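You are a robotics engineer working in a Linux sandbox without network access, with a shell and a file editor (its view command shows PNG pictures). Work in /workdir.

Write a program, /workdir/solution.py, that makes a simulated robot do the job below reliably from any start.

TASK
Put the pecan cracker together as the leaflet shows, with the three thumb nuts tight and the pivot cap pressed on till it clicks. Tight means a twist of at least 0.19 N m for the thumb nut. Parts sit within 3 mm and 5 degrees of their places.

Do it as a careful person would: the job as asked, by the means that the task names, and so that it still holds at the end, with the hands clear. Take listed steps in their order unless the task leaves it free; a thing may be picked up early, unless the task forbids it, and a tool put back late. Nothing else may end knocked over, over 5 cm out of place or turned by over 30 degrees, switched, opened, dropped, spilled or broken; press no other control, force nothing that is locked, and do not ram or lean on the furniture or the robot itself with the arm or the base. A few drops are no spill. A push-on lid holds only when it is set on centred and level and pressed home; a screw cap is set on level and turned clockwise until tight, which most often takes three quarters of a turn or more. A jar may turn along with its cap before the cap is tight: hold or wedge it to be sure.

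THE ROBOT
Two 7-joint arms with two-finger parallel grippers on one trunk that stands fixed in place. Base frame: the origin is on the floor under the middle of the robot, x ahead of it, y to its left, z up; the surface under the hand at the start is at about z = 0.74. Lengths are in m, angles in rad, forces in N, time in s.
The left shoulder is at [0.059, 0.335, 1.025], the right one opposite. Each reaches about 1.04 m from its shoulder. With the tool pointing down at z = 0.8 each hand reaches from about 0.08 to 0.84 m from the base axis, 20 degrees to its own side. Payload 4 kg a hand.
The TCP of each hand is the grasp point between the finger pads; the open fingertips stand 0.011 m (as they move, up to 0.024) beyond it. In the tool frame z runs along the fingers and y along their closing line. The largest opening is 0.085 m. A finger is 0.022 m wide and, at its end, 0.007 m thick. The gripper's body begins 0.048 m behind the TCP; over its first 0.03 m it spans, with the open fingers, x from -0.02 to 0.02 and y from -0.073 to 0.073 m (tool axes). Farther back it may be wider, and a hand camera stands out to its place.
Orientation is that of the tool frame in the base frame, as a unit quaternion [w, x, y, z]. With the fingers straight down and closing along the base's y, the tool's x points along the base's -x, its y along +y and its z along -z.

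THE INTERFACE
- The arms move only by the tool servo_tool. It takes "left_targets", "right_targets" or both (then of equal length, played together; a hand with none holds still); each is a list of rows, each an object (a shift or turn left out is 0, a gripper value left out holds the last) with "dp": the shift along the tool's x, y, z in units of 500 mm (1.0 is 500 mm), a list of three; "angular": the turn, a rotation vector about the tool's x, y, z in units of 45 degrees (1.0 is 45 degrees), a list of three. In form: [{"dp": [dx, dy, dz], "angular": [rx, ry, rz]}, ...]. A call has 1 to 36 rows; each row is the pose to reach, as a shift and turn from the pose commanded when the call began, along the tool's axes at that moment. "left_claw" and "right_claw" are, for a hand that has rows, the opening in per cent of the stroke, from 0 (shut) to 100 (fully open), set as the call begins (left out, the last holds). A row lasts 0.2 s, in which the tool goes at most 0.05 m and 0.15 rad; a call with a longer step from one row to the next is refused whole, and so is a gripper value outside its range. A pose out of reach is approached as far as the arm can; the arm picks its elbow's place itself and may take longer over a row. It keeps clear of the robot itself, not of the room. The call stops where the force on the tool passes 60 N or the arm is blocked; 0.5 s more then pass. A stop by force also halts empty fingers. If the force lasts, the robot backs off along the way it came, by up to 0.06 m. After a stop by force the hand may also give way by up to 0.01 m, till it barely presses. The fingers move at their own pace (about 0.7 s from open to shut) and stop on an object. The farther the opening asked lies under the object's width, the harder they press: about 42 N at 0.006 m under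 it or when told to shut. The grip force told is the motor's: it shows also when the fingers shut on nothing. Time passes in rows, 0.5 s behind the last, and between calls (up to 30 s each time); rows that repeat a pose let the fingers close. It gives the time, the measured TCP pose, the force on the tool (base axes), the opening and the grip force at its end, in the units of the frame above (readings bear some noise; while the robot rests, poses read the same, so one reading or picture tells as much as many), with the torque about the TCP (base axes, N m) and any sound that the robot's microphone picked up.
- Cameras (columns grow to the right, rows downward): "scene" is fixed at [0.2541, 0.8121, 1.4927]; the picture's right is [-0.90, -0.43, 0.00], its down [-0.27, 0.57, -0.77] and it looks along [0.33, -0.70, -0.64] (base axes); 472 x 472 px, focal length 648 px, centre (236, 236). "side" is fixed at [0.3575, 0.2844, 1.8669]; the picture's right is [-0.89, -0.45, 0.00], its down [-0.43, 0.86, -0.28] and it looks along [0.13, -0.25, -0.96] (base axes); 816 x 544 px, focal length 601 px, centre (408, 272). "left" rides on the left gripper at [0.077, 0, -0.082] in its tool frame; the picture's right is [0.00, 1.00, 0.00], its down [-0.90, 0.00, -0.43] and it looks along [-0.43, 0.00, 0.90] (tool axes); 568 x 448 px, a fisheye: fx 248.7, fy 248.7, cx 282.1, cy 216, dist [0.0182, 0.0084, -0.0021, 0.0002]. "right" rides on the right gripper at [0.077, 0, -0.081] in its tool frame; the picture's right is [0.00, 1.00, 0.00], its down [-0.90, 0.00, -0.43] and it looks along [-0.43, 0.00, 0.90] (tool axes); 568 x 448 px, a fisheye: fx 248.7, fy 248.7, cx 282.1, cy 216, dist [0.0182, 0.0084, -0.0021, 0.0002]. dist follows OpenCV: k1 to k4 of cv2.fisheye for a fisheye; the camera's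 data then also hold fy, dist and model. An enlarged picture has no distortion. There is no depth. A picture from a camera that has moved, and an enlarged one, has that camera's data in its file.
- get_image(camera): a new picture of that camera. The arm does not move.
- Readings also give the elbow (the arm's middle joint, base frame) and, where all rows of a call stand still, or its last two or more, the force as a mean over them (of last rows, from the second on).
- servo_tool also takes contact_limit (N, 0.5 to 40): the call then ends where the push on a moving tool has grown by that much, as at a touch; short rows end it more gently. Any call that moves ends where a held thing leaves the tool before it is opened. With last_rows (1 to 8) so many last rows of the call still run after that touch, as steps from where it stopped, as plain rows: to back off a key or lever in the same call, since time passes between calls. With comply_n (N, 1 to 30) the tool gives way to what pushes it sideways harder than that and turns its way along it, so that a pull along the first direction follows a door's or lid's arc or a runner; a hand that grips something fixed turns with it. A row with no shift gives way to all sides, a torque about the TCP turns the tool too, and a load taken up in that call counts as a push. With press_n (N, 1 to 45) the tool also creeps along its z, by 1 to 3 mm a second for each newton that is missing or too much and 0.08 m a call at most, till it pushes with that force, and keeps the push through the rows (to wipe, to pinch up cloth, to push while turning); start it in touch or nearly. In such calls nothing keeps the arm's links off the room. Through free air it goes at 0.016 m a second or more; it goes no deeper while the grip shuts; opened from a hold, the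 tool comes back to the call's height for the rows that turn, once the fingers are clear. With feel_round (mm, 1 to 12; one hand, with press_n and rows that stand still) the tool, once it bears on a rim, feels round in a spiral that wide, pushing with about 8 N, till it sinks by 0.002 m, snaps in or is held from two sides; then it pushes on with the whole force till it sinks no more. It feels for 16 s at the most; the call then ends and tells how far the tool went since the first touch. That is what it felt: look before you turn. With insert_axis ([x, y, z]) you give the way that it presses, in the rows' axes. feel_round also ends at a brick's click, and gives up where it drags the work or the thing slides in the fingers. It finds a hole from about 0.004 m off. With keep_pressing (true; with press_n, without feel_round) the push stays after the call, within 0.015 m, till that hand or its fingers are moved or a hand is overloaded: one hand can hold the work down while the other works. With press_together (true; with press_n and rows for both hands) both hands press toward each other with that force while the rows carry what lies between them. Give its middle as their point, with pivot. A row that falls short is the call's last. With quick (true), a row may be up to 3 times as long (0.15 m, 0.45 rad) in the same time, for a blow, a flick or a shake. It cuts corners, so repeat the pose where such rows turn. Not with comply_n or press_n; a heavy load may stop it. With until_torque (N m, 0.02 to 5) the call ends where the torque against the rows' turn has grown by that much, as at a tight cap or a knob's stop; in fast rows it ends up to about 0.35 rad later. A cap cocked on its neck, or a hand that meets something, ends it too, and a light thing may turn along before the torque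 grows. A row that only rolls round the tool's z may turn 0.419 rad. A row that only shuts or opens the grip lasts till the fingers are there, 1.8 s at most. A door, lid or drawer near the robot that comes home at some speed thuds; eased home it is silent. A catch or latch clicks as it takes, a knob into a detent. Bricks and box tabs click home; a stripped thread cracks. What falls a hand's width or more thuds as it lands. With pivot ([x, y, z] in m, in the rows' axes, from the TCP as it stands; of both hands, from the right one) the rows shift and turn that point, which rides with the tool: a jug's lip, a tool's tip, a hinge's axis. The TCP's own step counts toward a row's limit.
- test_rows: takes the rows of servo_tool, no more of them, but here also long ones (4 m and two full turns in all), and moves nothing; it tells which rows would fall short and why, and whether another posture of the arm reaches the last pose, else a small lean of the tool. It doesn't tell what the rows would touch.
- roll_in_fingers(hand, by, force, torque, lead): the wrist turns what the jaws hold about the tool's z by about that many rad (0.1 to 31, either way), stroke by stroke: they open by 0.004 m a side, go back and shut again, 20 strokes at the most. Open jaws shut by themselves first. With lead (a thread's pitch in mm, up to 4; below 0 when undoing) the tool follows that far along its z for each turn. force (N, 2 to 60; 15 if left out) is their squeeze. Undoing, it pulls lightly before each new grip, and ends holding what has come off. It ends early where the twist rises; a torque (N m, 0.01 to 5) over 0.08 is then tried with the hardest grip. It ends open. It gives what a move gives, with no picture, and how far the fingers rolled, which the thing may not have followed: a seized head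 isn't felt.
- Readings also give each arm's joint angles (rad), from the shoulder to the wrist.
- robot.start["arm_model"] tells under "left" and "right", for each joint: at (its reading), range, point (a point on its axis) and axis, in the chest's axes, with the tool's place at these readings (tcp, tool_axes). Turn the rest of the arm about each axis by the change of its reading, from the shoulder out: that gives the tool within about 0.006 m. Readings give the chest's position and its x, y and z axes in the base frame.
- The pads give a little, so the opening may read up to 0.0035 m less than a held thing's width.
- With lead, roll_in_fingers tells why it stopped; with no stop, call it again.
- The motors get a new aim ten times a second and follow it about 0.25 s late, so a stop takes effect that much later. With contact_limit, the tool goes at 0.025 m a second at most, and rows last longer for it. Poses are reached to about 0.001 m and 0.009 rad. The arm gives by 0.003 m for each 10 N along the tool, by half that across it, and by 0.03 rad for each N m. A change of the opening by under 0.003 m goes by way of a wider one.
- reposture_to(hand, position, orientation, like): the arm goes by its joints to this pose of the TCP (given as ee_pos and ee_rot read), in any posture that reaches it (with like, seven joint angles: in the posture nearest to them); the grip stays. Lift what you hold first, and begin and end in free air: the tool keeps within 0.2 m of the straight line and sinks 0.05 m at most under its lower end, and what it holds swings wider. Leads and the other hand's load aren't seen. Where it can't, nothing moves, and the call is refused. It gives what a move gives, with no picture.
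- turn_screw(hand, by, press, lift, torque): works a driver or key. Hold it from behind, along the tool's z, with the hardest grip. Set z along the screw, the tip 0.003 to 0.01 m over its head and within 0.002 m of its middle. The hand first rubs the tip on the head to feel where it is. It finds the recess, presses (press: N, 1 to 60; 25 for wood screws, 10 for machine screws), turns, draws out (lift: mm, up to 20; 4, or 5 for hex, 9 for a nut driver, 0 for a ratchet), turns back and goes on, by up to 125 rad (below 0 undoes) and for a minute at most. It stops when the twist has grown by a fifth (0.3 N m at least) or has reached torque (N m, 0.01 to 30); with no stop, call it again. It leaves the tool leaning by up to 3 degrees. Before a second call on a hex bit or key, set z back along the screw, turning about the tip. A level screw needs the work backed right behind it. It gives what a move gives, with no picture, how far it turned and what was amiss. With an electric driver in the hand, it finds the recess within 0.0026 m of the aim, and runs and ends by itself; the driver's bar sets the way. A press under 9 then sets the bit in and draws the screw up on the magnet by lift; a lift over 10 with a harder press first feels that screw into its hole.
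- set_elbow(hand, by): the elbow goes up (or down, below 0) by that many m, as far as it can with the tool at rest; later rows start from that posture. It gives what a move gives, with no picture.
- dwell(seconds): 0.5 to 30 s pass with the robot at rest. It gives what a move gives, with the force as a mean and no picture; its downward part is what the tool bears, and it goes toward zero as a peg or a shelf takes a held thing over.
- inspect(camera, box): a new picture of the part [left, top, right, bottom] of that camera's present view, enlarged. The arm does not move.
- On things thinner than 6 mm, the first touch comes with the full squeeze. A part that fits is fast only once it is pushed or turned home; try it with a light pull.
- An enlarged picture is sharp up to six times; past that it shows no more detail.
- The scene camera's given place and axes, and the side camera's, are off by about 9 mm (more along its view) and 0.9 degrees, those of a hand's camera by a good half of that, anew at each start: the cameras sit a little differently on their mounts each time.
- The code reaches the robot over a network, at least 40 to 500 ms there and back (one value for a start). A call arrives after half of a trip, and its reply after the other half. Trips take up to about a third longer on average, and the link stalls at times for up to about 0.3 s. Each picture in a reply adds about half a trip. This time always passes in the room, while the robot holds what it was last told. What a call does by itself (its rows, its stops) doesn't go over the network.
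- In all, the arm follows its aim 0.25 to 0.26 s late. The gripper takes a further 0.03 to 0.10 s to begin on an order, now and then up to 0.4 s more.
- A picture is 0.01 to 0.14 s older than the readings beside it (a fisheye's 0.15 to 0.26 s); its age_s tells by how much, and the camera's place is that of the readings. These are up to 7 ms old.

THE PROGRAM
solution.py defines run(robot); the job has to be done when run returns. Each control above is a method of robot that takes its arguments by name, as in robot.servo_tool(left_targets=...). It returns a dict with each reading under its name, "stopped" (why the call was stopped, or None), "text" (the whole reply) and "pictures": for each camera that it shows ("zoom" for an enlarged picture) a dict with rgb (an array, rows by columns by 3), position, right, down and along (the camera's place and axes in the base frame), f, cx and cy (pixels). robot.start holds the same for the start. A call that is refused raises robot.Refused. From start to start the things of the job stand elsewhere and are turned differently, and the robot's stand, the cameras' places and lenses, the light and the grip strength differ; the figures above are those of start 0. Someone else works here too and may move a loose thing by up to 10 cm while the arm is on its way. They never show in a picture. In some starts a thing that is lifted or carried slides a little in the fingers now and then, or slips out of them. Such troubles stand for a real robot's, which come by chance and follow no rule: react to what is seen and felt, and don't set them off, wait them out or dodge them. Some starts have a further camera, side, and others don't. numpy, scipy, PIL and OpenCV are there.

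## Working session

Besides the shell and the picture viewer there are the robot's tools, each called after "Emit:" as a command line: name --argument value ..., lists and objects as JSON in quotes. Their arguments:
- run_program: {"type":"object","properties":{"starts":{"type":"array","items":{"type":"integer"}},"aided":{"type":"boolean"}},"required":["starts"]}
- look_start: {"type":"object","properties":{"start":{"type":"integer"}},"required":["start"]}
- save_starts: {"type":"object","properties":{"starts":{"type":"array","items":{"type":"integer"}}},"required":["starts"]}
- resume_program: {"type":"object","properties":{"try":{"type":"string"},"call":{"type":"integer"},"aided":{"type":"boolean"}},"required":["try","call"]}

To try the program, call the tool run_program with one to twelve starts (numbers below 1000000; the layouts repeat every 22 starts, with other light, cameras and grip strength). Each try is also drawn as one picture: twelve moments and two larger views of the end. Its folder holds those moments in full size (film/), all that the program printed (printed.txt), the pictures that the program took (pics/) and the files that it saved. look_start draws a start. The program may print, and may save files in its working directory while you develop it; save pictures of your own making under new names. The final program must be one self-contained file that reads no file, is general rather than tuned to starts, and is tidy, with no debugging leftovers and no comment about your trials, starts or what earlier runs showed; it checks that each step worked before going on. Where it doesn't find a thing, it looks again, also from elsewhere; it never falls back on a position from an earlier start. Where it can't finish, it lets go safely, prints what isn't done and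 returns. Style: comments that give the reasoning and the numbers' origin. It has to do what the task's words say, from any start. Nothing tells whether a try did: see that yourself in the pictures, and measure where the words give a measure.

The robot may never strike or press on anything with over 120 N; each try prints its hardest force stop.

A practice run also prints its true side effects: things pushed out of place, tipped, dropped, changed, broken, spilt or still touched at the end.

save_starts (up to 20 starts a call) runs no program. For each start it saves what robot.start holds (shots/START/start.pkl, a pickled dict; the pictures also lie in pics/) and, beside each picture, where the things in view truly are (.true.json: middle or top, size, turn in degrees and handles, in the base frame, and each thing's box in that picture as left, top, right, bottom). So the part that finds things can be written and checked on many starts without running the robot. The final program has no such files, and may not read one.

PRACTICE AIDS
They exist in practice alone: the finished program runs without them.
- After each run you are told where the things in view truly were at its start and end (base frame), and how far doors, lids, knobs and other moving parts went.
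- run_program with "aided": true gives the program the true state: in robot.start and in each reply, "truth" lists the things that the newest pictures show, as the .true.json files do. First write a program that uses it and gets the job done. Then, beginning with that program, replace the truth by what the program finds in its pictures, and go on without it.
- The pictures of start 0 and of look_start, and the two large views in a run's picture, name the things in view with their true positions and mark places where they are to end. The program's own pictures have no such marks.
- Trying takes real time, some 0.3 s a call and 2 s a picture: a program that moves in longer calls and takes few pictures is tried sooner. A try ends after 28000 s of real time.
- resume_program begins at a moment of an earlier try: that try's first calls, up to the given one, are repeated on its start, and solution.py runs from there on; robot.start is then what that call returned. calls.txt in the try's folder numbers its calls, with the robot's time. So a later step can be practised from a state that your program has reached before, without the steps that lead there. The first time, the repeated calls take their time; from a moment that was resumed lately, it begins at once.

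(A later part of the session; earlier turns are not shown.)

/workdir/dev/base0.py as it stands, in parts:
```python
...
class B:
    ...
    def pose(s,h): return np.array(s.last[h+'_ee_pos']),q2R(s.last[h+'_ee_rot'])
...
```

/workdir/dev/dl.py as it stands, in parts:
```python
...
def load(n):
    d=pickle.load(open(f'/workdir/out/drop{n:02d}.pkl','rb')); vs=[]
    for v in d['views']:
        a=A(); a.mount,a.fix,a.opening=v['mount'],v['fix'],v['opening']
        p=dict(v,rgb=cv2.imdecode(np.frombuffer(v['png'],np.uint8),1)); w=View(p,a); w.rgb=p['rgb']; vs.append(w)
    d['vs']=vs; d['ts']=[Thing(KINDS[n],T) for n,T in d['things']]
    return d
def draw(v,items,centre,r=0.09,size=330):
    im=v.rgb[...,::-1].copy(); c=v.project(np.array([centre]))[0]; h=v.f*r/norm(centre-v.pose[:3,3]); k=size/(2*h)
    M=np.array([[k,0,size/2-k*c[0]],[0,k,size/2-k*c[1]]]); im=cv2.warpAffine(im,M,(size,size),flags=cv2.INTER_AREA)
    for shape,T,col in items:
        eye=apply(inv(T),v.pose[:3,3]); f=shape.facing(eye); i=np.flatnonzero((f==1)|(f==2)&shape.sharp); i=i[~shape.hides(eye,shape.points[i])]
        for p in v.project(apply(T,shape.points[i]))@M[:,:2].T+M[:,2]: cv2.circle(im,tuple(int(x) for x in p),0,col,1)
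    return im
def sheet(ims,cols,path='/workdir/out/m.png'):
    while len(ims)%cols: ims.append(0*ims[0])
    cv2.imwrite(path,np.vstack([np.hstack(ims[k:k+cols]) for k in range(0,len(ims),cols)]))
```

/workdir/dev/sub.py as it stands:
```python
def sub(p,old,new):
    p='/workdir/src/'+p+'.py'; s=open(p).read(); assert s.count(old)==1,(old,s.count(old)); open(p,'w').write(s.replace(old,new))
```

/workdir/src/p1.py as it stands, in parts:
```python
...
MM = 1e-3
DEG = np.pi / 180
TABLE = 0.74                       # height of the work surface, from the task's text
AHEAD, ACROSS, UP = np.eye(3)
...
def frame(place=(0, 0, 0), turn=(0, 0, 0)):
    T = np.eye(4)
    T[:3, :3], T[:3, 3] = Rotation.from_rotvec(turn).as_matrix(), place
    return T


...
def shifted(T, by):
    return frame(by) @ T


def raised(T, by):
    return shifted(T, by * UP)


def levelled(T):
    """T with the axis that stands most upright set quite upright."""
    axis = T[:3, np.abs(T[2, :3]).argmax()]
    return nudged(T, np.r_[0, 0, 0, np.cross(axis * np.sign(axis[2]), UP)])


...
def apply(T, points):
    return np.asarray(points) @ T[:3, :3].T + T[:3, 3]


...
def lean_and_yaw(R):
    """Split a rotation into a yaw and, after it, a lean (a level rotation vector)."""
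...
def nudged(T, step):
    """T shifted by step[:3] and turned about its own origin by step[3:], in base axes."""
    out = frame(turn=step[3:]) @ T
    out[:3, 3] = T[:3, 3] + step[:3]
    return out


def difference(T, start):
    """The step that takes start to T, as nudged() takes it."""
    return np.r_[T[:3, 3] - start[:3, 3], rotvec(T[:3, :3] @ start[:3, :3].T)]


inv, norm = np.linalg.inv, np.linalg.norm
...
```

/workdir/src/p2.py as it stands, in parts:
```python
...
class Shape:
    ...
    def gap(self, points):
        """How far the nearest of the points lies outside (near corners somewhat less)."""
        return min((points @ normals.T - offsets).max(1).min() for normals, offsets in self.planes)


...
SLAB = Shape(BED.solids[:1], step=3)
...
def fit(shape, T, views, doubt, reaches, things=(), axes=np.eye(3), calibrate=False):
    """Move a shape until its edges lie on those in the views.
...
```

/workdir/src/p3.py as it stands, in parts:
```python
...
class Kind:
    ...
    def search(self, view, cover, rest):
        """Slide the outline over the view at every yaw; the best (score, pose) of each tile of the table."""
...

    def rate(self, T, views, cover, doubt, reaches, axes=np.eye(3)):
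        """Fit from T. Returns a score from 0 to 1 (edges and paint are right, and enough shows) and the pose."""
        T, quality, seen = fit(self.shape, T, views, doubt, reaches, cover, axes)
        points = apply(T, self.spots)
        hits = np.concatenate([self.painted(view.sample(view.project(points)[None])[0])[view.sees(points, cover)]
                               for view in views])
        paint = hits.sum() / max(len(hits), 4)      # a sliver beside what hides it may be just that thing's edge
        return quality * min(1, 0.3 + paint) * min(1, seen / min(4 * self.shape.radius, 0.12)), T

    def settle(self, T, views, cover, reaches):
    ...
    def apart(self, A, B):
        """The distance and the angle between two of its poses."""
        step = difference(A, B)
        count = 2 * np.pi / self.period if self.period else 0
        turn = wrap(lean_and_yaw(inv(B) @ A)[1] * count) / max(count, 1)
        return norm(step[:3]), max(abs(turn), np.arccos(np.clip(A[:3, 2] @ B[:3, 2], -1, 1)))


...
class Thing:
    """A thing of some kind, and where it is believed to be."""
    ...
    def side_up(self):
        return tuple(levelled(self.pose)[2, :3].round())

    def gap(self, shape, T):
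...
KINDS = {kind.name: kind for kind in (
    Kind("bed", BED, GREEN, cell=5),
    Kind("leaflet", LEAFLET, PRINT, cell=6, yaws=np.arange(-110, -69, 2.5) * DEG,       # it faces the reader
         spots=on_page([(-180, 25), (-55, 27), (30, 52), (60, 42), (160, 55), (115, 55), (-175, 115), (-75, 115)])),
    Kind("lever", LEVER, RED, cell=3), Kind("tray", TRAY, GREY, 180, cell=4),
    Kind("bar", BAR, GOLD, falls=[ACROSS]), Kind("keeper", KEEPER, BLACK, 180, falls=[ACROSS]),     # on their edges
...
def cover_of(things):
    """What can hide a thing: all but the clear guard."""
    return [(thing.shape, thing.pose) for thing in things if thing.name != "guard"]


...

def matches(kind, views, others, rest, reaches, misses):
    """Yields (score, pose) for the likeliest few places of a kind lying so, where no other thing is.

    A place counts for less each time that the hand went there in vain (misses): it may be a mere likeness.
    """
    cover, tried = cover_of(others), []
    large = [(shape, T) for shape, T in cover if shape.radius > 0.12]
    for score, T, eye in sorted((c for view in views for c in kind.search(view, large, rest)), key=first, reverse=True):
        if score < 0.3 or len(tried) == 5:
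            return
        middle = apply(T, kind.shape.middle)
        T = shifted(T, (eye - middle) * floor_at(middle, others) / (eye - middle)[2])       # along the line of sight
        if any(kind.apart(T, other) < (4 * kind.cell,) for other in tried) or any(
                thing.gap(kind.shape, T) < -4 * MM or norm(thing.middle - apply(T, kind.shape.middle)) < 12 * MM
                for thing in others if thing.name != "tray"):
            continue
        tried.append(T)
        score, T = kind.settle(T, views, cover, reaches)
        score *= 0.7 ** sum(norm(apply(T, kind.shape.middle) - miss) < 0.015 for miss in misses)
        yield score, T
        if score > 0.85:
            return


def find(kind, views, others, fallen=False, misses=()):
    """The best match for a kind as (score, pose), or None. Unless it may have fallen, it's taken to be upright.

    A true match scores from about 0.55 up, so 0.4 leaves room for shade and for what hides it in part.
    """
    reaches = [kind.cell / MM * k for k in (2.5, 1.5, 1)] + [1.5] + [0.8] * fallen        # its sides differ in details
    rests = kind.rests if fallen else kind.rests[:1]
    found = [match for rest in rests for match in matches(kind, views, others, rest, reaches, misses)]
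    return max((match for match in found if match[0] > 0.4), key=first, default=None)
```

View /workdir/out/m.png

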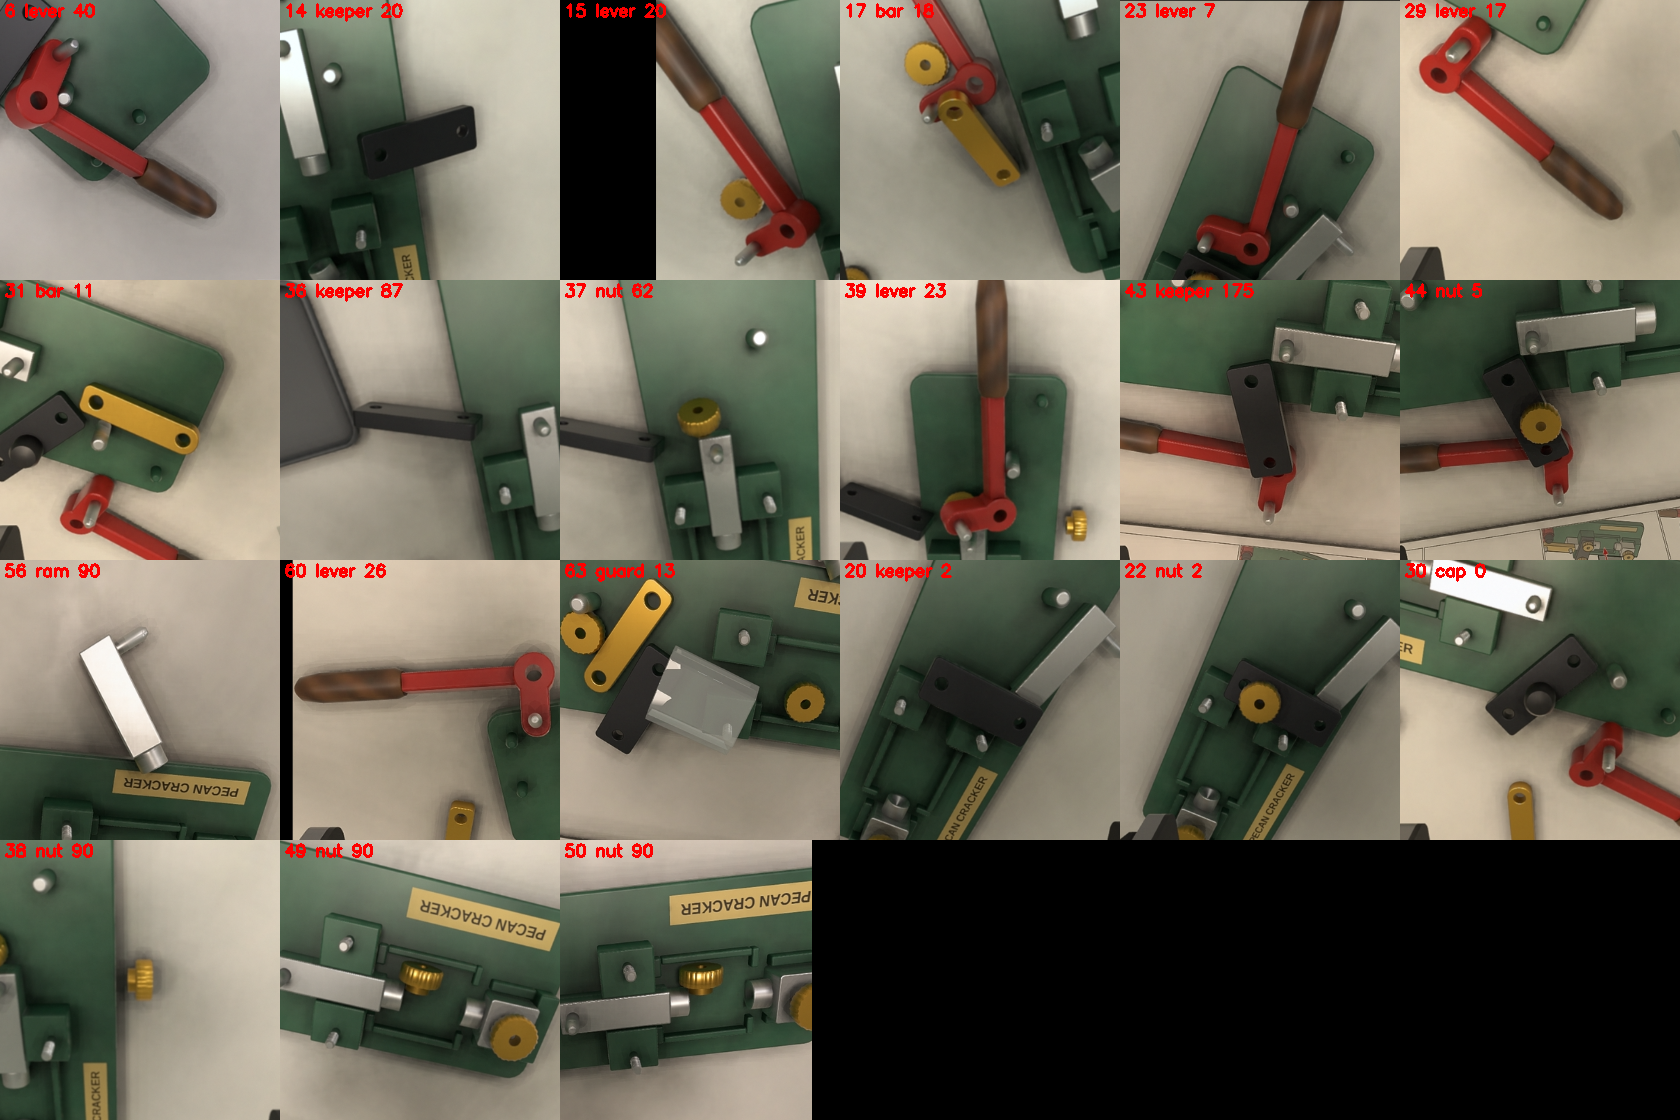

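```bash
cd /workdir/dev; cat > t24.py <<'E'
from dl import *
import time
def tmid(d): return np.array(d['truth']['centre'])
def verdict(d,r):
    k=KINDS[d['name']]
    if not r: return 'none'
    c=(k.shape.corners.min(0)+k.shape.corners.max(0))/2
    same=[t for t in d['all'] if t['name']==d['truth']['name'] or d['name']=='nut' and t['name'].endswith('nut')]
    t=min(same,key=lambda t:norm(apply(r[1],c)-t['centre']))
    e=(apply(r[1],c)-t['centre'])*1e3; tilt=np.arccos(np.clip(r[1][2,2],-1,1))/DEG
    return '%.2f err %4.1f tilt %3.0f/%s%s'%(r[0],norm(e),tilt,t.get('tilt'),' BAD' if norm(e)>4 else '')
if __name__=='__main__':
  for n in range(64):
    d=load(n)
    if not d['truth']: print(n,d['name'],'no truth'); continue
    t=time.time(); r=find(KINDS[d['name']],d['vs'][:2],d['ts'],True)
    b=apply(inv(d['ts'][0].pose),tmid(d))*1e3
    print(n,d['name'],verdict(d,r),'onbed' if abs(b[0])<145 and abs(b[1])<56 else '','%.0fs'%(time.time()-t),flush=True)
E
python t24.py
```

```text
0 anvil 0.66 err  0.8 tilt 180/180  5s
1 nut 0.85 err  1.0 tilt 180/180  0s
2 ram 0.74 err  0.9 tilt  90/90  2s
3 keeper 0.62 err  4.6 tilt   0/180 BAD onbed 1s
4 nut 0.52 err 78.2 tilt  90/0 BAD onbed 0s
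5 nut 0.84 err  0.8 tilt 180/180 onbed 0s
6 lever none onbed 0s
7 bar 0.87 err  1.0 tilt   0/0 onbed 1s
8 guard 1.00 err  3.8 tilt 180/90  1s
9 cap none  0s
10 bar 0.67 err  0.4 tilt   0/0 onbed 1s
11 guard none  0s
12 anvil none onbed 6s
13 ram none onbed 2s
14 keeper none  1s
15 lever 0.44 err  1.2 tilt   0/20  0s
16 cap 0.49 err  1.6 tilt  90/90  1s
17 bar 0.56 err 14.1 tilt   0/18 BAD  1s
18 guard none  1s
19 ram 0.81 err  1.2 tilt  90/90 onbed 2s
20 keeper none onbed 1s
21 nut 0.75 err  1.0 tilt 180/180  0s
22 nut 0.41 err 57.5 tilt  90/0 BAD onbed 1s
23 lever none onbed 0s
24 bar 0.76 err  0.9 tilt   0/0  1s
25 guard 0.94 err  0.7 tilt 180/180  1s
26 keeper 0.89 err  0.9 tilt   0/0 onbed 0s
27 nut 0.83 err  0.5 tilt   0/0  0s
28 nut 0.83 err  0.9 tilt 180/180  1s
29 lever 0.61 err  6.0 tilt   0/17 BAD  1s
30 cap 0.59 err  8.4 tilt  90/0 BAD onbed 1s
31 bar none onbed 1s
32 lever 0.82 err  0.5 tilt   0/0  1s
33 cap 0.43 err 119.4 tilt  90/0 BAD onbed 0s
34 bar none onbed 1s
35 guard 0.89 err  0.5 tilt 180/180  1s
36 keeper none  1s
37 nut none onbed 0s
38 nut 0.85 err  1.2 tilt  90/90  1s
39 lever none onbed 0s
40 cap 0.65 err  0.9 tilt   0/0 onbed 1s
41 bar 0.85 err  0.9 tilt  90/90  1s
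42 guard none onbed 1s
43 keeper none  1s
44 nut 0.45 err 23.2 tilt  90/5 BAD  0s
45 nut 0.75 err  0.7 tilt   0/0 onbed 1s
46 cap 0.55 err 110.3 tilt  90/0 BAD onbed 1s
47 bar 0.93 err  1.3 tilt   0/180  1s
48 guard 0.91 err  0.8 tilt 180/180  1s
49 nut 0.56 err 46.3 tilt  90/90 BAD onbed 1s
50 nut 0.47 err  5.6 tilt  90/180 BAD onbed 0s
51 cap 0.52 err  1.3 tilt 180/0 onbed 1s
52 bar none onbed 1s
53 guard 0.94 err  0.7 tilt 180/180  1s
54 anvil 0.76 err  0.4 tilt  90/90  5s
55 nut 0.51 err 73.9 tilt  90/0 BAD onbed 0s
56 ram 0.70 err  7.0 tilt  90/90 BAD  2s
57 keeper 0.93 err  1.1 tilt   0/180 onbed 1s
58 nut none onbed 0s
59 nut 0.51 err 64.8 tilt  90/0 BAD onbed 0s
60 lever none  1s
61 cap 0.74 err  1.1 tilt 180/180  1s
62 bar 0.49 err 145.2 tilt  90/180 BAD onbed 1s
63 guard none onbed 1s
```

```bash
cd /workdir/dev; cat > t25.py <<'E'
from t24 import *
FREE=(10,10,10,15,15,10)
def propped(kind,views,others,top=6,dbg=None):
    cover,found=cover_of(others),[]
    for rest in kind.rests:
        tried=[]
        cands=sorted((c for view in views for h in (0,0.02) for c in kind.search(view,[],raised(rest,h))),key=first,reverse=True)
        for score,T,eye in cands:
            if score<0.2 or len(tried)==top: break
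            middle=apply(T,kind.shape.middle); sight=(eye-middle)/(eye-middle)[2]
            T=shifted(T,-sight*(T[2,3]-TABLE-rest[2,3]))
            if any(kind.apart(T,o)<(4*kind.cell,) for o in tried): continue
            tried.append(T)
            best=[]
            for h in (0,7,14,22,32,44):
                X=shifted(T,sight*h*MM); m=apply(X,kind.shape.middle)
                if any(t.gap(kind.shape,X)<-7*MM and kind.shape.radius<0.03 or norm(t.middle-m)<12*MM for t in others if t.name not in('tray',)): continue
                best.append(kind.rate(X,views,cover,FREE,(8,5,3,2,1)))
            if best: found.append(max(best,key=first))
    found=sorted(found,key=first,reverse=True)[:4]; out=[]
    for s,T in found:
        c=frame(apply(T,kind.shape.middle))
        for _ in range(2):
            s,T=max([(s,T)]+[kind.rate(c@frame(turn=np.multiply(t,DEG))@inv(c)@T,views,cover,FREE,(8,5,3,2,1,0.8)) for t in ((0,0,0),(18,0,0),(-18,0,0),(0,18,0),(0,-18,0),(0,0,180))],key=first)
        out.append((s,T))
    return max(out,key=first,default=None)
if __name__=='__main__':
  from multiprocessing import Pool
  def one(n):
    cv2.setNumThreads(1)
    d=load(n); t=time.time(); r=propped(KINDS[d['name']],d['vs'][:2],d['ts'])
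    return n,r,'%d %s %s %.0fs'%(n,d['name'],verdict(d,r),time.time()-t)
  R={}
  with Pool(2) as p:
    for n,r,s in p.imap(one,[int(a) for a in sys.argv[1:]] or range(64)): print(s,flush=True); R[n]=r
  pickle.dump(R,open('../out/prop.pkl','wb'))
E
OMP_NUM_THREADS=1 OPENBLAS_NUM_THREADS=1 python t25.py 3 4 6 9 11 12 13 14 15 17 18 20 22 23 29 30 31 33 34 36 37 39 42 43 44 46 49 50 52 55 56 58 59 60 62 63
```

```text
3 keeper 0.97 err  0.5 tilt   1/180 6s
4 nut 0.82 err  2.1 tilt   6/0 5s
6 lever 0.80 err  0.5 tilt  41/40 6s
9 cap 0.55 err 291.7 tilt   9/0 BAD 3s
11 guard 0.27 err 183.1 tilt 174/90 BAD 8s
12 anvil 0.76 err  0.8 tilt  91/90 11s
13 ram 0.90 err  1.1 tilt   1/0 11s
14 keeper 0.91 err  1.8 tilt  21/20 6s
15 lever 0.77 err  1.2 tilt  20/20 7s
17 bar 0.93 err  1.1 tilt  18/18 5s
18 guard 0.50 err 221.1 tilt 149/180 BAD 8s
20 keeper 0.83 err  1.2 tilt 177/2 7s
22 nut 0.83 err 72.6 tilt 104/0 BAD 5s
23 lever 0.87 err  0.9 tilt   8/7 6s
29 lever 0.90 err  0.9 tilt  17/17 7s
30 cap 0.88 err  2.0 tilt   2/0 4s
31 bar 0.93 err  0.8 tilt  12/11 5s
33 cap 0.80 err  2.6 tilt   1/0 4s
34 bar 0.78 err  0.7 tilt 176/0 5s
36 keeper 0.92 err  1.4 tilt  93/87 6s
37 nut 0.84 err 66.4 tilt  96/0 BAD 5s
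39 lever 0.74 err  0.9 tilt  22/23 7s
42 guard 0.96 err  5.3 tilt 180/0 BAD 8s
43 keeper 0.92 err  0.9 tilt   5/175 6s
44 nut 0.83 err  1.5 tilt  10/5 4s
46 cap 0.87 err  1.8 tilt   1/0 4s
49 nut 0.72 err  1.2 tilt  90/90 4s
50 nut 0.76 err  0.6 tilt 179/180 4s
52 bar 0.79 err  0.8 tilt   6/0 4s
55 nut 0.85 err  1.2 tilt   1/0 5s
56 ram 0.88 err  1.4 tilt  89/90 8s
58 nut 0.86 err  2.1 tilt  12/0 4s
59 nut 0.85 err  1.1 tilt   4/0 4s
60 lever 0.84 err  0.8 tilt  26/26 5s
62 bar 0.88 err  0.7 tilt   1/180 4s
63 guard 1.00 err  1.5 tilt  14/13 7s
```

```bash
cd /workdir/dev; cat > t26.py <<'E'
from t24 import *
R=pickle.load(open('../out/prop.pkl','rb')); ims=[]
for n in map(int,sys.argv[1:]):
    d=load(n); k=KINDS[d['name']]; r=R[n]
    print(n,d['truth'],d['at'],[ (t['name'],t['centre'],t.get('tilt')) for t in d['all'] if 'nut' in t['name']] if d['name']=='nut' else '')
    for v in d['vs'][:2]:
        im=draw(v,[(k.shape,r[1],(255,0,255))] if r else [],apply(r[1],k.shape.middle) if r and r[0]>0.6 else d['at'],0.06 if r and r[0]>0.6 else 0.16,280)
        cv2.putText(im,'%d %s'%(n,d['name']),(4,16),0,0.55,(0,0,255),2); ims.append(im)
sheet(ims,6)
E
python t26.py 9 11 18 22 37 42
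```

```text
9 {'name': 'pivot cap', 'centre': [0.794, -0.049, 0.748], 'size': [0.02, 0.02, 0.016], 'yaw': 32.0, 'tilt': 0, 'foot_top_z': [0.74, 0.756]} [ 0.6 -0.   0.7] 
11 {'name': 'shell guard', 'centre': [0.437, 0.196, 0.763], 'size': [0.055, 0.046, 0.04], 'yaw': -81.0, 'tilt': 90, 'foot_top_z': [0.74, 0.786]} [0.4 0.  0.7] 
18 {'name': 'shell guard', 'centre': [0.678, 0.099, 0.76], 'size': [0.055, 0.046, 0.04], 'yaw': 22.0, 'tilt': 180, 'foot_top_z': [0.74, 0.78]} [ 0.7 -0.1  0.7] 
22 {'name': 'thumb nut', 'centre': [0.63, 0.093, 0.792], 'size': [0.026, 0.026, 0.015], 'yaw': 128.0, 'tilt': 2, 'foot_top_z': [0.784, 0.8]} [0.6 0.1 0.7] [('thumb nut', [0.691, -0.056, 0.747], 180), ('thumb nut', [0.749, 0.061, 0.793], 0), ('thumb nut', [0.63, 0.093, 0.792], 2)]
37 {'name': 'thumb nut', 'centre': [0.595, -0.089, 0.766], 'size': [0.026, 0.026, 0.015], 'yaw': -31.0, 'tilt': 62, 'foot_top_z': [0.749, 0.784]} [ 0.6 -0.1  0.7] [('thumb nut', [0.751, -0.092, 0.793], 0), ('thumb nut', [0.343, -0.174, 0.747], 0), ('thumb nut', [0.595, -0.089, 0.766], 62)]
42 {'name': 'shell guard', 'centre': [0.698, -0.088, 0.774], 'size': [0.055, 0.046, 0.04], 'yaw': 176.0, 'tilt': 0, 'foot_top_z': [0.754, 0.794]} [ 0.7 -0.1  0.7] 
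```

View /workdir/out/m.png

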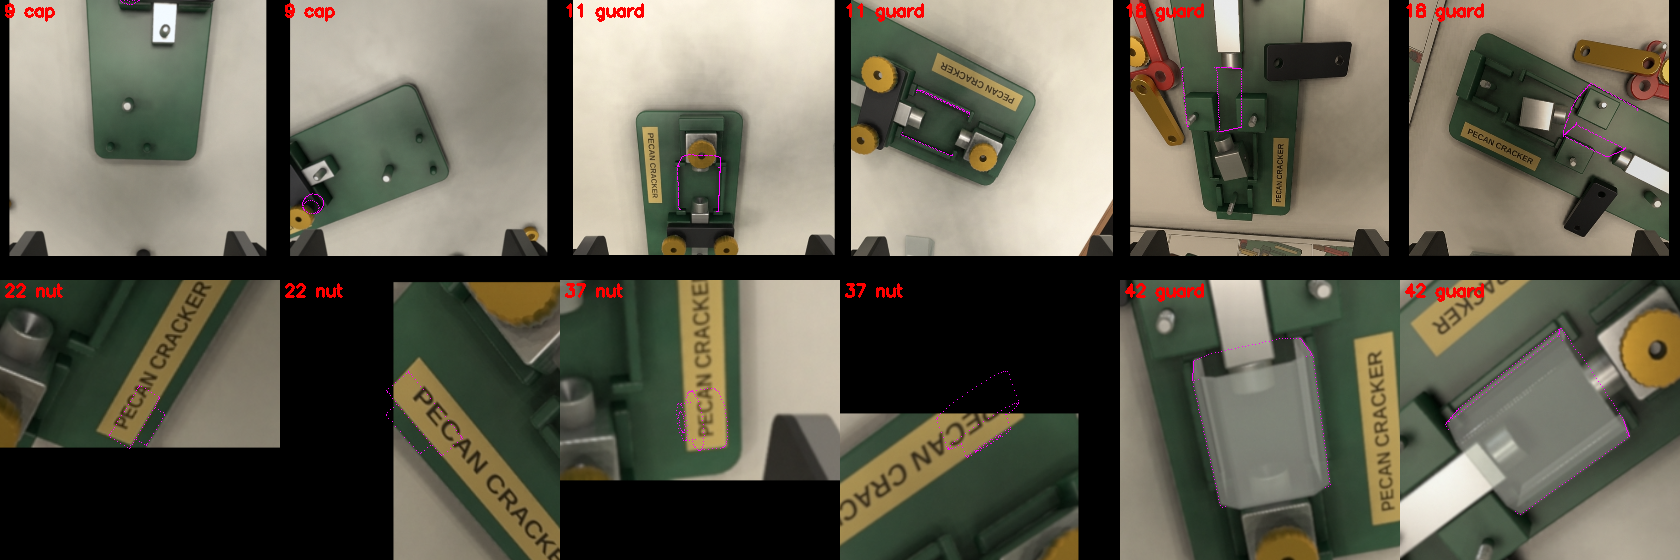

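```bash
cd /workdir; cp -r src out/src_041; cd dev; cat > e42.py <<'E'
from sub import sub
sub('p1','''def levelled(T):
    """T with the axis that stands most upright set quite upright."""
    axis = T[:3, np.abs(T[2, :3]).argmax()]
    return nudged(T, np.r_[0, 0, 0, np.cross(axis * np.sign(axis[2]), UP)])
''','''def levelled(T, within=np.inf):
    """T with the axis that stands most upright set quite upright, if it leans by less than that angle."""
    axis = T[:3, np.abs(T[2, :3]).argmax()]
    lean = lean_and_yaw(np.outer(axis * np.sign(axis[2]), UP))[0]
    return nudged(T, np.r_[0, 0, 0, -lean]) if norm(lean) < within else T
''')
sub('p3','''        return tuple(levelled(self.pose)[2, :3].round())
''','''        return tuple(max((rest[2, :3] for rest in self.kind.rests), key=self.pose[2, :3].dot).round())
''')
sub('p3','''        score *= 0.7 ** sum(norm(apply(T, kind.shape.middle) - miss) < 0.015 for miss in misses)
        yield''','''        score *= trust(kind, T, misses)
        yield''')
sub('p3','''def matches(kind, views, others, rest, reaches, misses):
    """Yields (score, pose) for the likeliest few places of a kind lying so, where no other thing is.

    A place counts for less each time that the hand went there in vain (misses): it may be a mere likeness.
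    """
''','''def trust(kind, T, misses):
    """A place counts for less each time that the hand went there in vain (misses): it may be a mere likeness."""
    return 0.7 ** sum(norm(apply(T, kind.shape.middle) - miss) < 0.015 for miss in misses)


def matches(kind, views, others, rest, reaches, misses):
    """Yields (score, pose) for the likeliest few places of a kind lying so, where no other thing is."""
''')
sub('p3','''    return max((match for match in found if match[0] > 0.4), key=first, default=None)
''','''    return max((match for match in found if match[0] > 0.4), key=first, default=None)


def find_propped(kind, views, others, misses=()):
    """Like find(), for a fallen part that may lie on other things or lean on them; it takes views from two sides.

    The likeliest places are tried at several heights along the line of sight, and the best of those at several leans.
    """
    cover, found = cover_of(others), []
    slabs = [Thing(thing.kind, thing.pose) for thing in others if thing.name == "bed"]

    def rate(T, turn=(0, 0, 0), lean=15):
        middle = frame(apply(T, kind.shape.middle))
        start = middle @ frame(turn=np.multiply(turn, DEG)) @ inv(middle) @ T
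        score, T = kind.rate(start, views, cover, (10, 10, 10, lean, lean, 10), (8, 5, 3, 2, 1, 0.8))
        points = apply(T, kind.shape.probes)
        sunk = min(points[:, 2].min() - TABLE, *(SLAB.gap(apply(inv(bed.pose), points)) for bed in slabs)) < -3 * MM
        rolled = max(rest[2, :3] @ T[2, :3] for rest in kind.rests) < 0.5
        return (0 if sunk or rolled else score * trust(kind, T, misses)), T

    for rest in kind.rests:
        places, tried = [c for view in views for z in (0, 0.02) for c in kind.search(view, [], raised(rest, z))], []
        for score, T, eye in sorted(places, key=first, reverse=True):
            if score < 0.2 or len(tried) == 8:
                break
            sight = eye - apply(T, kind.shape.middle)
            starts = [shifted(T, sight / sight[2] * (TABLE + rest[2, 3] + z * MM - T[2, 3]))
                      for z in (0, 7, 14, 22, 32, 44)]          # up to the keeper's top
            if not any(kind.apart(starts[0], other) < (4 * kind.cell,) for other in tried):
                tried.append(starts[0])
                found.append(max(map(rate, starts), key=first))
    turns = (0, 0, 0), (18, 0, 0), (-18, 0, 0), (0, 18, 0), (0, -18, 0), (0, 0, 180)
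    for count in 4, 2:
        found = [max((rate(T, turn) for turn in turns), key=first)
                 for _, T in sorted(found, key=first, reverse=True)[:count]]
    score, T = max(found, key=first, default=(0, None))
    if score < 0.0:
        return None
    lying_level = rate(levelled(T), lean=0.2)       # a small part's lean shows poorly
    return lying_level if lying_level[0] > score - 0.03 else (score, T)
''')
E
python e42.py; cat > t27.py <<'E'
from t24 import *
from multiprocessing import Pool
def one(n):
    cv2.setNumThreads(1)
    d=load(n); t=time.time(); k=KINDS[d['name']]; r=find_propped(k,d['vs'][:2],d['ts']); t=time.time()-t
    v=verdict(d,r); r2=None
    if 'BAD' not in v: r2=find_propped(k,d['vs'][:2],d['ts']+[Thing(k,r[1])])
    return n,(r,r2),'%d %s %s %.0fs | 2nd %s'%(n,d['name'],v,t,verdict(d,r2))
R={};R2={}
with Pool(2) as p:
    for n,r,s in p.imap(one,[int(a) for a in sys.argv[1:]] or range(64)): print(s,flush=True); R[n]=r[0];R2[n]=r[1]
pickle.dump(R,open('../out/prop.pkl','wb'));pickle.dump(R2,open('../out/prop2.pkl','wb'))
E
OMP_NUM_THREADS=1 OPENBLAS_NUM_THREADS=1 timeout 570 python t27.py
```

```text
0 anvil 0.75 err  0.8 tilt 179/180 16s | 2nd 0.32 err 14.2 tilt 100/180 BAD
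1 nut 0.85 err  1.2 tilt 180/180 7s | 2nd 0.57 err 172.3 tilt  68/180 BAD
2 ram 0.78 err  1.2 tilt  91/90 12s | 2nd 0.56 err  7.5 tilt  93/90 BAD
3 keeper 0.96 err  0.5 tilt   0/180 7s | 2nd 0.84 err  2.5 tilt   4/180
4 nut 0.83 err  2.1 tilt   6/0 6s | 2nd 0.67 err 65.7 tilt  92/0 BAD
5 nut 0.85 err  1.0 tilt 180/180 6s | 2nd 0.82 err  0.9 tilt   0/0
6 lever 0.80 err  0.5 tilt  41/40 6s | 2nd 0.38 err 33.0 tilt   0/40 BAD
7 bar 0.88 err  0.9 tilt   0/0 6s | 2nd 0.60 err 10.7 tilt  90/0 BAD
8 guard 1.00 err  0.9 tilt  90/90 10s | 2nd 1.00 err  0.9 tilt  90/90
9 cap 0.51 err 289.2 tilt  90/0 BAD 4s | 2nd none
10 bar 0.75 err  2.2 tilt   0/0 7s | 2nd 0.69 err 160.6 tilt   0/0 BAD
11 guard 0.14 err 183.6 tilt  90/90 BAD 13s | 2nd none
12 anvil 0.76 err  0.8 tilt  91/90 17s | 2nd 0.76 err 164.8 tilt  91/90 BAD
13 ram 0.89 err  1.2 tilt   0/0 14s | 2nd 0.40 err 31.3 tilt   5/0 BAD
14 keeper 0.91 err  1.8 tilt  21/20 8s | 2nd 0.56 err  6.8 tilt  18/20 BAD
15 lever 0.77 err  1.2 tilt  20/20 8s | 2nd 0.41 err 43.1 tilt   0/20 BAD
16 cap 0.77 err 174.8 tilt  97/90 BAD 6s | 2nd none
17 bar 0.93 err  1.1 tilt  18/18 7s | 2nd 0.77 err  7.0 tilt  79/18 BAD
18 guard 0.39 err 211.2 tilt 177/180 BAD 11s | 2nd none
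19 ram 0.81 err  1.2 tilt  90/90 14s | 2nd 0.47 err 11.6 tilt  86/90 BAD
20 keeper 0.83 err  1.1 tilt   0/2 8s | 2nd 0.42 err 128.6 tilt   0/2 BAD
21 nut 0.74 err  1.4 tilt 180/180 7s | 2nd 0.62 err  0.7 tilt   0/0
22 nut 0.83 err 70.8 tilt  78/0 BAD 6s | 2nd none
23 lever 0.87 err  0.9 tilt   8/7 7s | 2nd 0.56 err  2.8 tilt   9/7
24 bar 0.86 err  1.4 tilt  11/0 6s | 2nd 0.59 err 142.0 tilt  16/0 BAD
25 guard 0.95 err  1.4 tilt 180/180 10s | 2nd 0.95 err  1.4 tilt 180/180
26 keeper 0.89 err  1.1 tilt   0/0 7s | 2nd 0.37 err 126.4 tilt   0/0 BAD
27 nut 0.84 err  0.4 tilt   0/0 6s | 2nd 0.78 err  3.8 tilt  61/0
28 nut 0.85 err  0.5 tilt   3/0 6s | 2nd 0.83 err  0.9 tilt 180/180
29 lever 0.90 err  0.9 tilt  17/17 8s | 2nd 0.50 err  6.6 tilt   5/17 BAD
30 cap 0.88 err  2.1 tilt   0/0 6s | 2nd 0.53 err 32.6 tilt  85/0 BAD
31 bar 0.85 err  0.9 tilt  11/11 6s | 2nd 0.58 err 11.2 tilt  81/11 BAD
32 lever 0.82 err  0.6 tilt   0/0 8s | 2nd 0.43 err 22.4 tilt  30/0 BAD
33 cap 0.78 err  2.6 tilt   0/0 6s | 2nd 0.59 err 113.3 tilt  90/0 BAD
34 bar 0.90 err  0.9 tilt   0/0 6s | 2nd 0.60 err 11.2 tilt  90/0 BAD
35 guard 0.89 err  0.5 tilt 180/180 11s | 2nd 0.89 err  0.5 tilt 180/180
36 keeper 0.92 err  1.3 tilt  87/87 8s | 2nd 0.52 err 92.1 tilt  74/87 BAD
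37 nut 0.65 err  0.5 tilt  65/62 7s | 2nd 0.63 err 72.9 tilt  92/0 BAD
38 nut 0.84 err  0.8 tilt  90/90 7s | 2nd 0.67 err 67.7 tilt  86/0 BAD
39 lever 0.73 err  0.9 tilt  22/23 8s | 2nd 0.40 err 13.3 tilt  31/23 BAD
40 cap 0.74 err  2.3 tilt   0/0 5s | 2nd 0.70 err 64.0 tilt  70/0 BAD
41 bar 0.90 err  1.1 tilt  93/90 6s | 2nd 0.60 err 129.6 tilt  97/90 BAD
42 guard 0.89 err  0.8 tilt   0/0 11s | 2nd 0.89 err  0.8 tilt   0/0
43 keeper 0.92 err  0.9 tilt   5/175 8s | 2nd 0.98 err  1.2 tilt   2/175
44 nut 0.84 err  9.3 tilt   3/0 BAD 7s | 2nd none
45 nut 0.79 err  1.4 tilt   5/0 8s | 2nd 0.78 err  1.2 tilt   8/5
46 cap 0.86 err  1.8 tilt   0/0 6s | 2nd 0.50 err  3.6 tilt  90/0
47 bar 0.96 err  1.3 tilt   2/180 6s | 2nd 0.70 err 125.8 tilt  80/180 BAD
48 guard 0.91 err  0.8 tilt 180/180 12s | 2nd 0.91 err  0.8 tilt 180/180
49 nut 0.73 err  1.1 tilt  90/90 7s | 2nd 0.69 err  1.6 tilt   2/0
50 nut 0.86 err  1.7 tilt   3/0 7s | 2nd 0.75 err  1.4 tilt  90/90
51 cap 0.80 err  1.8 tilt   0/0 6s | 2nd 0.53 err  1.8 tilt 100/0
52 bar 0.88 err  0.9 tilt   0/0 6s | 2nd 0.61 err 12.5 tilt 106/0 BAD
53 guard 0.97 err  1.2 tilt 180/180 12s | 2nd 0.97 err  1.2 tilt 180/180
54 anvil 0.80 err  0.5 tilt  88/90 16s | 2nd 0.68 err 103.3 tilt  98/90 BAD
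55 nut 0.85 err  1.2 tilt   0/0 6s | 2nd 0.57 err 62.1 tilt  91/0 BAD
56 ram 0.88 err  1.4 tilt  89/90 12s | 2nd 0.44 err 147.4 tilt  90/90 BAD
57 keeper 0.93 err  1.3 tilt   0/180 7s | 2nd 0.86 err  1.1 tilt   4/180
58 nut 0.85 err  2.3 tilt  13/0 6s | 2nd 0.66 err 66.4 tilt  83/0 BAD
59 nut 0.85 err  1.1 tilt   4/0 6s | 2nd 0.80 err  0.4 tilt   0/0
60 lever 0.84 err  0.9 tilt  26/26 6s | 2nd 0.45 err  4.7 tilt  11/26 BAD
61 cap 0.83 err  2.6 tilt 180/180 4s | 2nd 0.60 err 131.0 tilt  98/180 BAD
62 bar 0.89 err  0.7 tilt   0/180 5s | 2nd 0.63 err 146.3 tilt  90/180 BAD
63 guard 1.00 err  1.5 tilt  14/13 8s | 2nd 1.00 err  1.5 tilt  14/13
```

```bash
cd /workdir/dev; cat > e43.py <<'E'
from sub import sub
sub('p3','''        return quality * min(1, 0.3 + paint) * min(1, seen / min(4 * self.shape.radius, 0.12)), T
''','''        return quality * min(1, 0.3 + paint) * min(1, seen / (shown * min(4 * self.shape.radius, 0.12))), T
''')
sub('p3','''    def rate(self, T, views, cover, doubt, reaches, axes=np.eye(3)):
        """Fit from T. Returns a score from 0 to 1 (edges and paint are right, and enough shows) and the pose."""
        T, quality, seen = fit(self.shape, T, views, doubt, reaches, cover, axes)
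''','''    def rate(self, T, views, cover, doubt, reaches, shown=1):
        """Fit from T. Returns the pose after a score, 0 to 1: edges and paint are right, and so many views show it."""
        T, quality, seen = fit(self.shape, T, views, doubt, reaches, cover)
''')
sub('p3','''(8, 5, 3, 2, 1, 0.8))
        points''','''(8, 5, 3, 2, 1, 0.8), len(views))
        points''')
sub('p3','''    return lying_level if''','''    global DBG; DBG=(score,norm(difference(T,levelled(T))[3:])/DEG,lying_level[0])
    return lying_level if''')
E
grep -n "\.rate(" ../src/*.py; python e43.py; sed -i "s/d\['vs'\]\[:2\]/d['vs']/g; s/v=verdict(d,r); r2=None/v=verdict(d,r)+' free %.2f lean %.0f lev %.2f'%S.DBG; r2=None/; s/if 'BAD' not in v:/if 'BAD' not in v and k.name in ('nut','cap','bar','anvil'):/" t27.py; (OMP_NUM_THREADS=1 OPENBLAS_NUM_THREADS=1 timeout 900 python t27.py > ../out/t27.txt 2>&1 &) ; sleep 560; cat ../out/t27.txt
```

```text
../src/p3.py:96:        return max((self.rate(start, views, cover, doubt, reaches) for start in starts), key=first)
../src/p3.py:216:        score, T = kind.rate(start, views, cover, (10, 10, 10, lean, lean, 10), (8, 5, 3, 2, 1, 0.8))
0 anvil 0.71 err  0.8 tilt 180/180 free 0.73 lean 1 lev 0.71 24s | 2nd 0.41 err 12.7 tilt  90/180 BAD
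1 nut 0.83 err  1.2 tilt 180/180 free 0.85 lean 1 lev 0.83 10s | 2nd 0.56 err 168.4 tilt  83/180 BAD
2 ram 0.76 err  0.7 tilt  90/90 free 0.76 lean 1 lev 0.76 19s | 2nd none
3 keeper 0.91 err  0.6 tilt   0/180 free 0.91 lean 0 lev 0.91 11s | 2nd none
4 nut 0.77 err  1.3 tilt   0/0 free 0.79 lean 3 lev 0.77 9s | 2nd 0.50 err 55.2 tilt  88/0 BAD
5 nut 0.83 err  0.9 tilt 180/180 free 0.84 lean 2 lev 0.83 9s | 2nd 0.82 err  0.8 tilt   0/0
6 lever 0.82 err  1.1 tilt  42/40 free 0.82 lean 42 lev 0.29 9s | 2nd none
7 bar 0.87 err  0.9 tilt   0/0 free 0.88 lean 1 lev 0.87 8s | 2nd 0.52 err 141.3 tilt  93/0 BAD
8 guard 0.98 err  0.9 tilt  90/90 free 0.98 lean 0 lev 0.98 13s | 2nd none
9 cap 0.55 err 289.5 tilt  89/0 BAD free 0.55 lean 10 lev 0.52 6s | 2nd none
10 bar 0.79 err  1.6 tilt   0/0 free 0.79 lean 1 lev 0.79 10s | 2nd 0.61 err 159.9 tilt   6/0 BAD
11 guard 0.14 err 195.9 tilt 180/90 BAD free 0.16 lean 15 lev 0.14 18s | 2nd none
12 anvil 0.79 err  0.9 tilt  91/90 free 0.79 lean 2 lev 0.69 24s | 2nd 0.56 err 163.5 tilt  91/90 BAD
13 ram 0.85 err  0.9 tilt   0/0 free 0.85 lean 1 lev 0.85 20s | 2nd none
14 keeper 0.89 err  1.7 tilt  21/20 free 0.89 lean 21 lev 0.39 11s | 2nd none
15 lever 0.83 err  1.0 tilt  20/20 free 0.83 lean 20 lev 0.00 10s | 2nd none
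16 cap 0.65 err 173.9 tilt  88/90 BAD free 0.65 lean 11 lev 0.59 8s | 2nd none
17 bar 0.75 err  0.8 tilt  18/18 free 0.75 lean 18 lev 0.38 9s | 2nd 0.66 err 158.8 tilt  14/18 BAD
18 guard 0.30 err 196.0 tilt  21/180 BAD free 0.30 lean 21 lev 0.15 15s | 2nd none
19 ram 0.82 err  1.4 tilt  90/90 free 0.82 lean 1 lev 0.82 20s | 2nd none
20 keeper 0.83 err  1.1 tilt   4/2 free 0.83 lean 4 lev 0.80 12s | 2nd none
21 nut 0.67 err  1.4 tilt 180/180 free 0.67 lean 4 lev 0.67 9s | 2nd 0.59 err  1.1 tilt   0/0
22 nut 0.73 err 52.3 tilt 102/0 BAD free 0.73 lean 19 lev 0.35 8s | 2nd none
23 lever 0.86 err  1.0 tilt   7/7 free 0.86 lean 7 lev 0.50 10s | 2nd none
24 bar 0.87 err  1.3 tilt   3/0 free 0.87 lean 3 lev 0.83 8s | 2nd 0.56 err  9.5 tilt  50/0 BAD
25 guard 0.94 err  0.6 tilt 180/180 free 0.93 lean 0 lev 0.94 15s | 2nd none
26 keeper 0.87 err  0.7 tilt   0/0 free 0.86 lean 1 lev 0.87 11s | 2nd none
27 nut 0.81 err  0.4 tilt   0/0 free 0.83 lean 2 lev 0.81 10s | 2nd 0.78 err  1.5 tilt   7/0
28 nut 0.77 err  0.5 tilt   0/0 free 0.79 lean 1 lev 0.77 10s | 2nd 0.77 err  0.8 tilt 180/180
29 lever 0.88 err  0.9 tilt  17/17 free 0.88 lean 17 lev 0.61 16s | 2nd none
30 cap 0.85 err  2.2 tilt   0/0 free 0.87 lean 1 lev 0.85 12s | 2nd 0.43 err  9.7 tilt  76/0 BAD
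31 bar 0.86 err  1.0 tilt  11/11 free 0.86 lean 11 lev 0.50 11s | 2nd 0.53 err 113.2 tilt  52/11 BAD
32 lever 0.82 err  0.8 tilt   0/0 free 0.82 lean 0 lev 0.82 16s | 2nd none
33 cap 0.72 err  2.2 tilt   0/0 free 0.72 lean 1 lev 0.72 12s | 2nd 0.52 err 140.5 tilt  96/0 BAD
34 bar 0.76 err  0.8 tilt  10/0 free 0.76 lean 10 lev 0.69 12s | 2nd 0.55 err 12.4 tilt  74/0 BAD
35 guard 0.93 err  0.5 tilt 180/180 free 0.90 lean 0 lev 0.93 22s | 2nd none
36 keeper 0.90 err  1.2 tilt  93/87 free 0.90 lean 13 lev 0.00 14s | 2nd none
37 nut 0.63 err  1.0 tilt  65/62 free 0.63 lean 30 lev 0.44 12s | 2nd 0.63 err 59.2 tilt 104/0 BAD
38 nut 0.82 err  0.8 tilt  90/90 free 0.82 lean 22 lev 0.82 15s | 2nd 0.75 err 52.2 tilt  98/0 BAD
39 lever 0.74 err  1.1 tilt  23/23 free 0.74 lean 23 lev 0.41 14s | 2nd none
40 cap 0.69 err  2.3 tilt   0/0 free 0.69 lean 0 lev 0.69 9s | 2nd 0.57 err 137.7 tilt 105/0 BAD
41 bar 0.87 err  1.0 tilt  90/90 free 0.89 lean 2 lev 0.87 12s | 2nd 0.53 err 14.2 tilt  89/90 BAD
42 guard 0.89 err  0.9 tilt   0/0 free 0.89 lean 0 lev 0.89 17s | 2nd none
43 keeper 0.92 err  0.8 tilt   4/175 free 0.92 lean 4 lev 0.76 12s | 2nd none
44 nut 0.83 err  1.4 tilt  10/5 free 0.83 lean 10 lev 0.73 10s | 2nd 0.78 err  2.1 tilt  35/5
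45 nut 0.79 err  1.1 tilt   0/0 free 0.82 lean 5 lev 0.79 11s | 2nd 0.77 err  1.9 tilt  14/5
46 cap 0.88 err  2.0 tilt   0/0 free 0.89 lean 0 lev 0.88 11s | 2nd 0.50 err 12.3 tilt  99/0 BAD
47 bar 0.90 err  1.2 tilt   0/180 free 0.93 lean 3 lev 0.90 12s | 2nd 0.69 err 131.9 tilt 101/180 BAD
48 guard 0.91 err  0.7 tilt 180/180 free 0.90 lean 0 lev 0.91 22s | 2nd none
49 nut 0.71 err  1.1 tilt  90/90 free 0.72 lean 15 lev 0.71 13s | 2nd 0.68 err  1.3 tilt   0/0
50 nut 0.77 err  0.6 tilt 179/180 free 0.77 lean 1 lev 0.73 12s | 2nd 0.74 err  1.1 tilt  83/90
51 cap 0.73 err  1.7 tilt   0/0 free 0.76 lean 3 lev 0.73 9s | 2nd 0.53 err  8.8 tilt  89/0 BAD
52 bar 0.80 err  0.4 tilt   7/0 free 0.80 lean 7 lev 0.72 10s | 2nd 0.48 err 11.7 tilt  90/0 BAD
53 guard 0.91 err  1.1 tilt 180/180 free 0.91 lean 1 lev 0.91 21s | 2nd none
```

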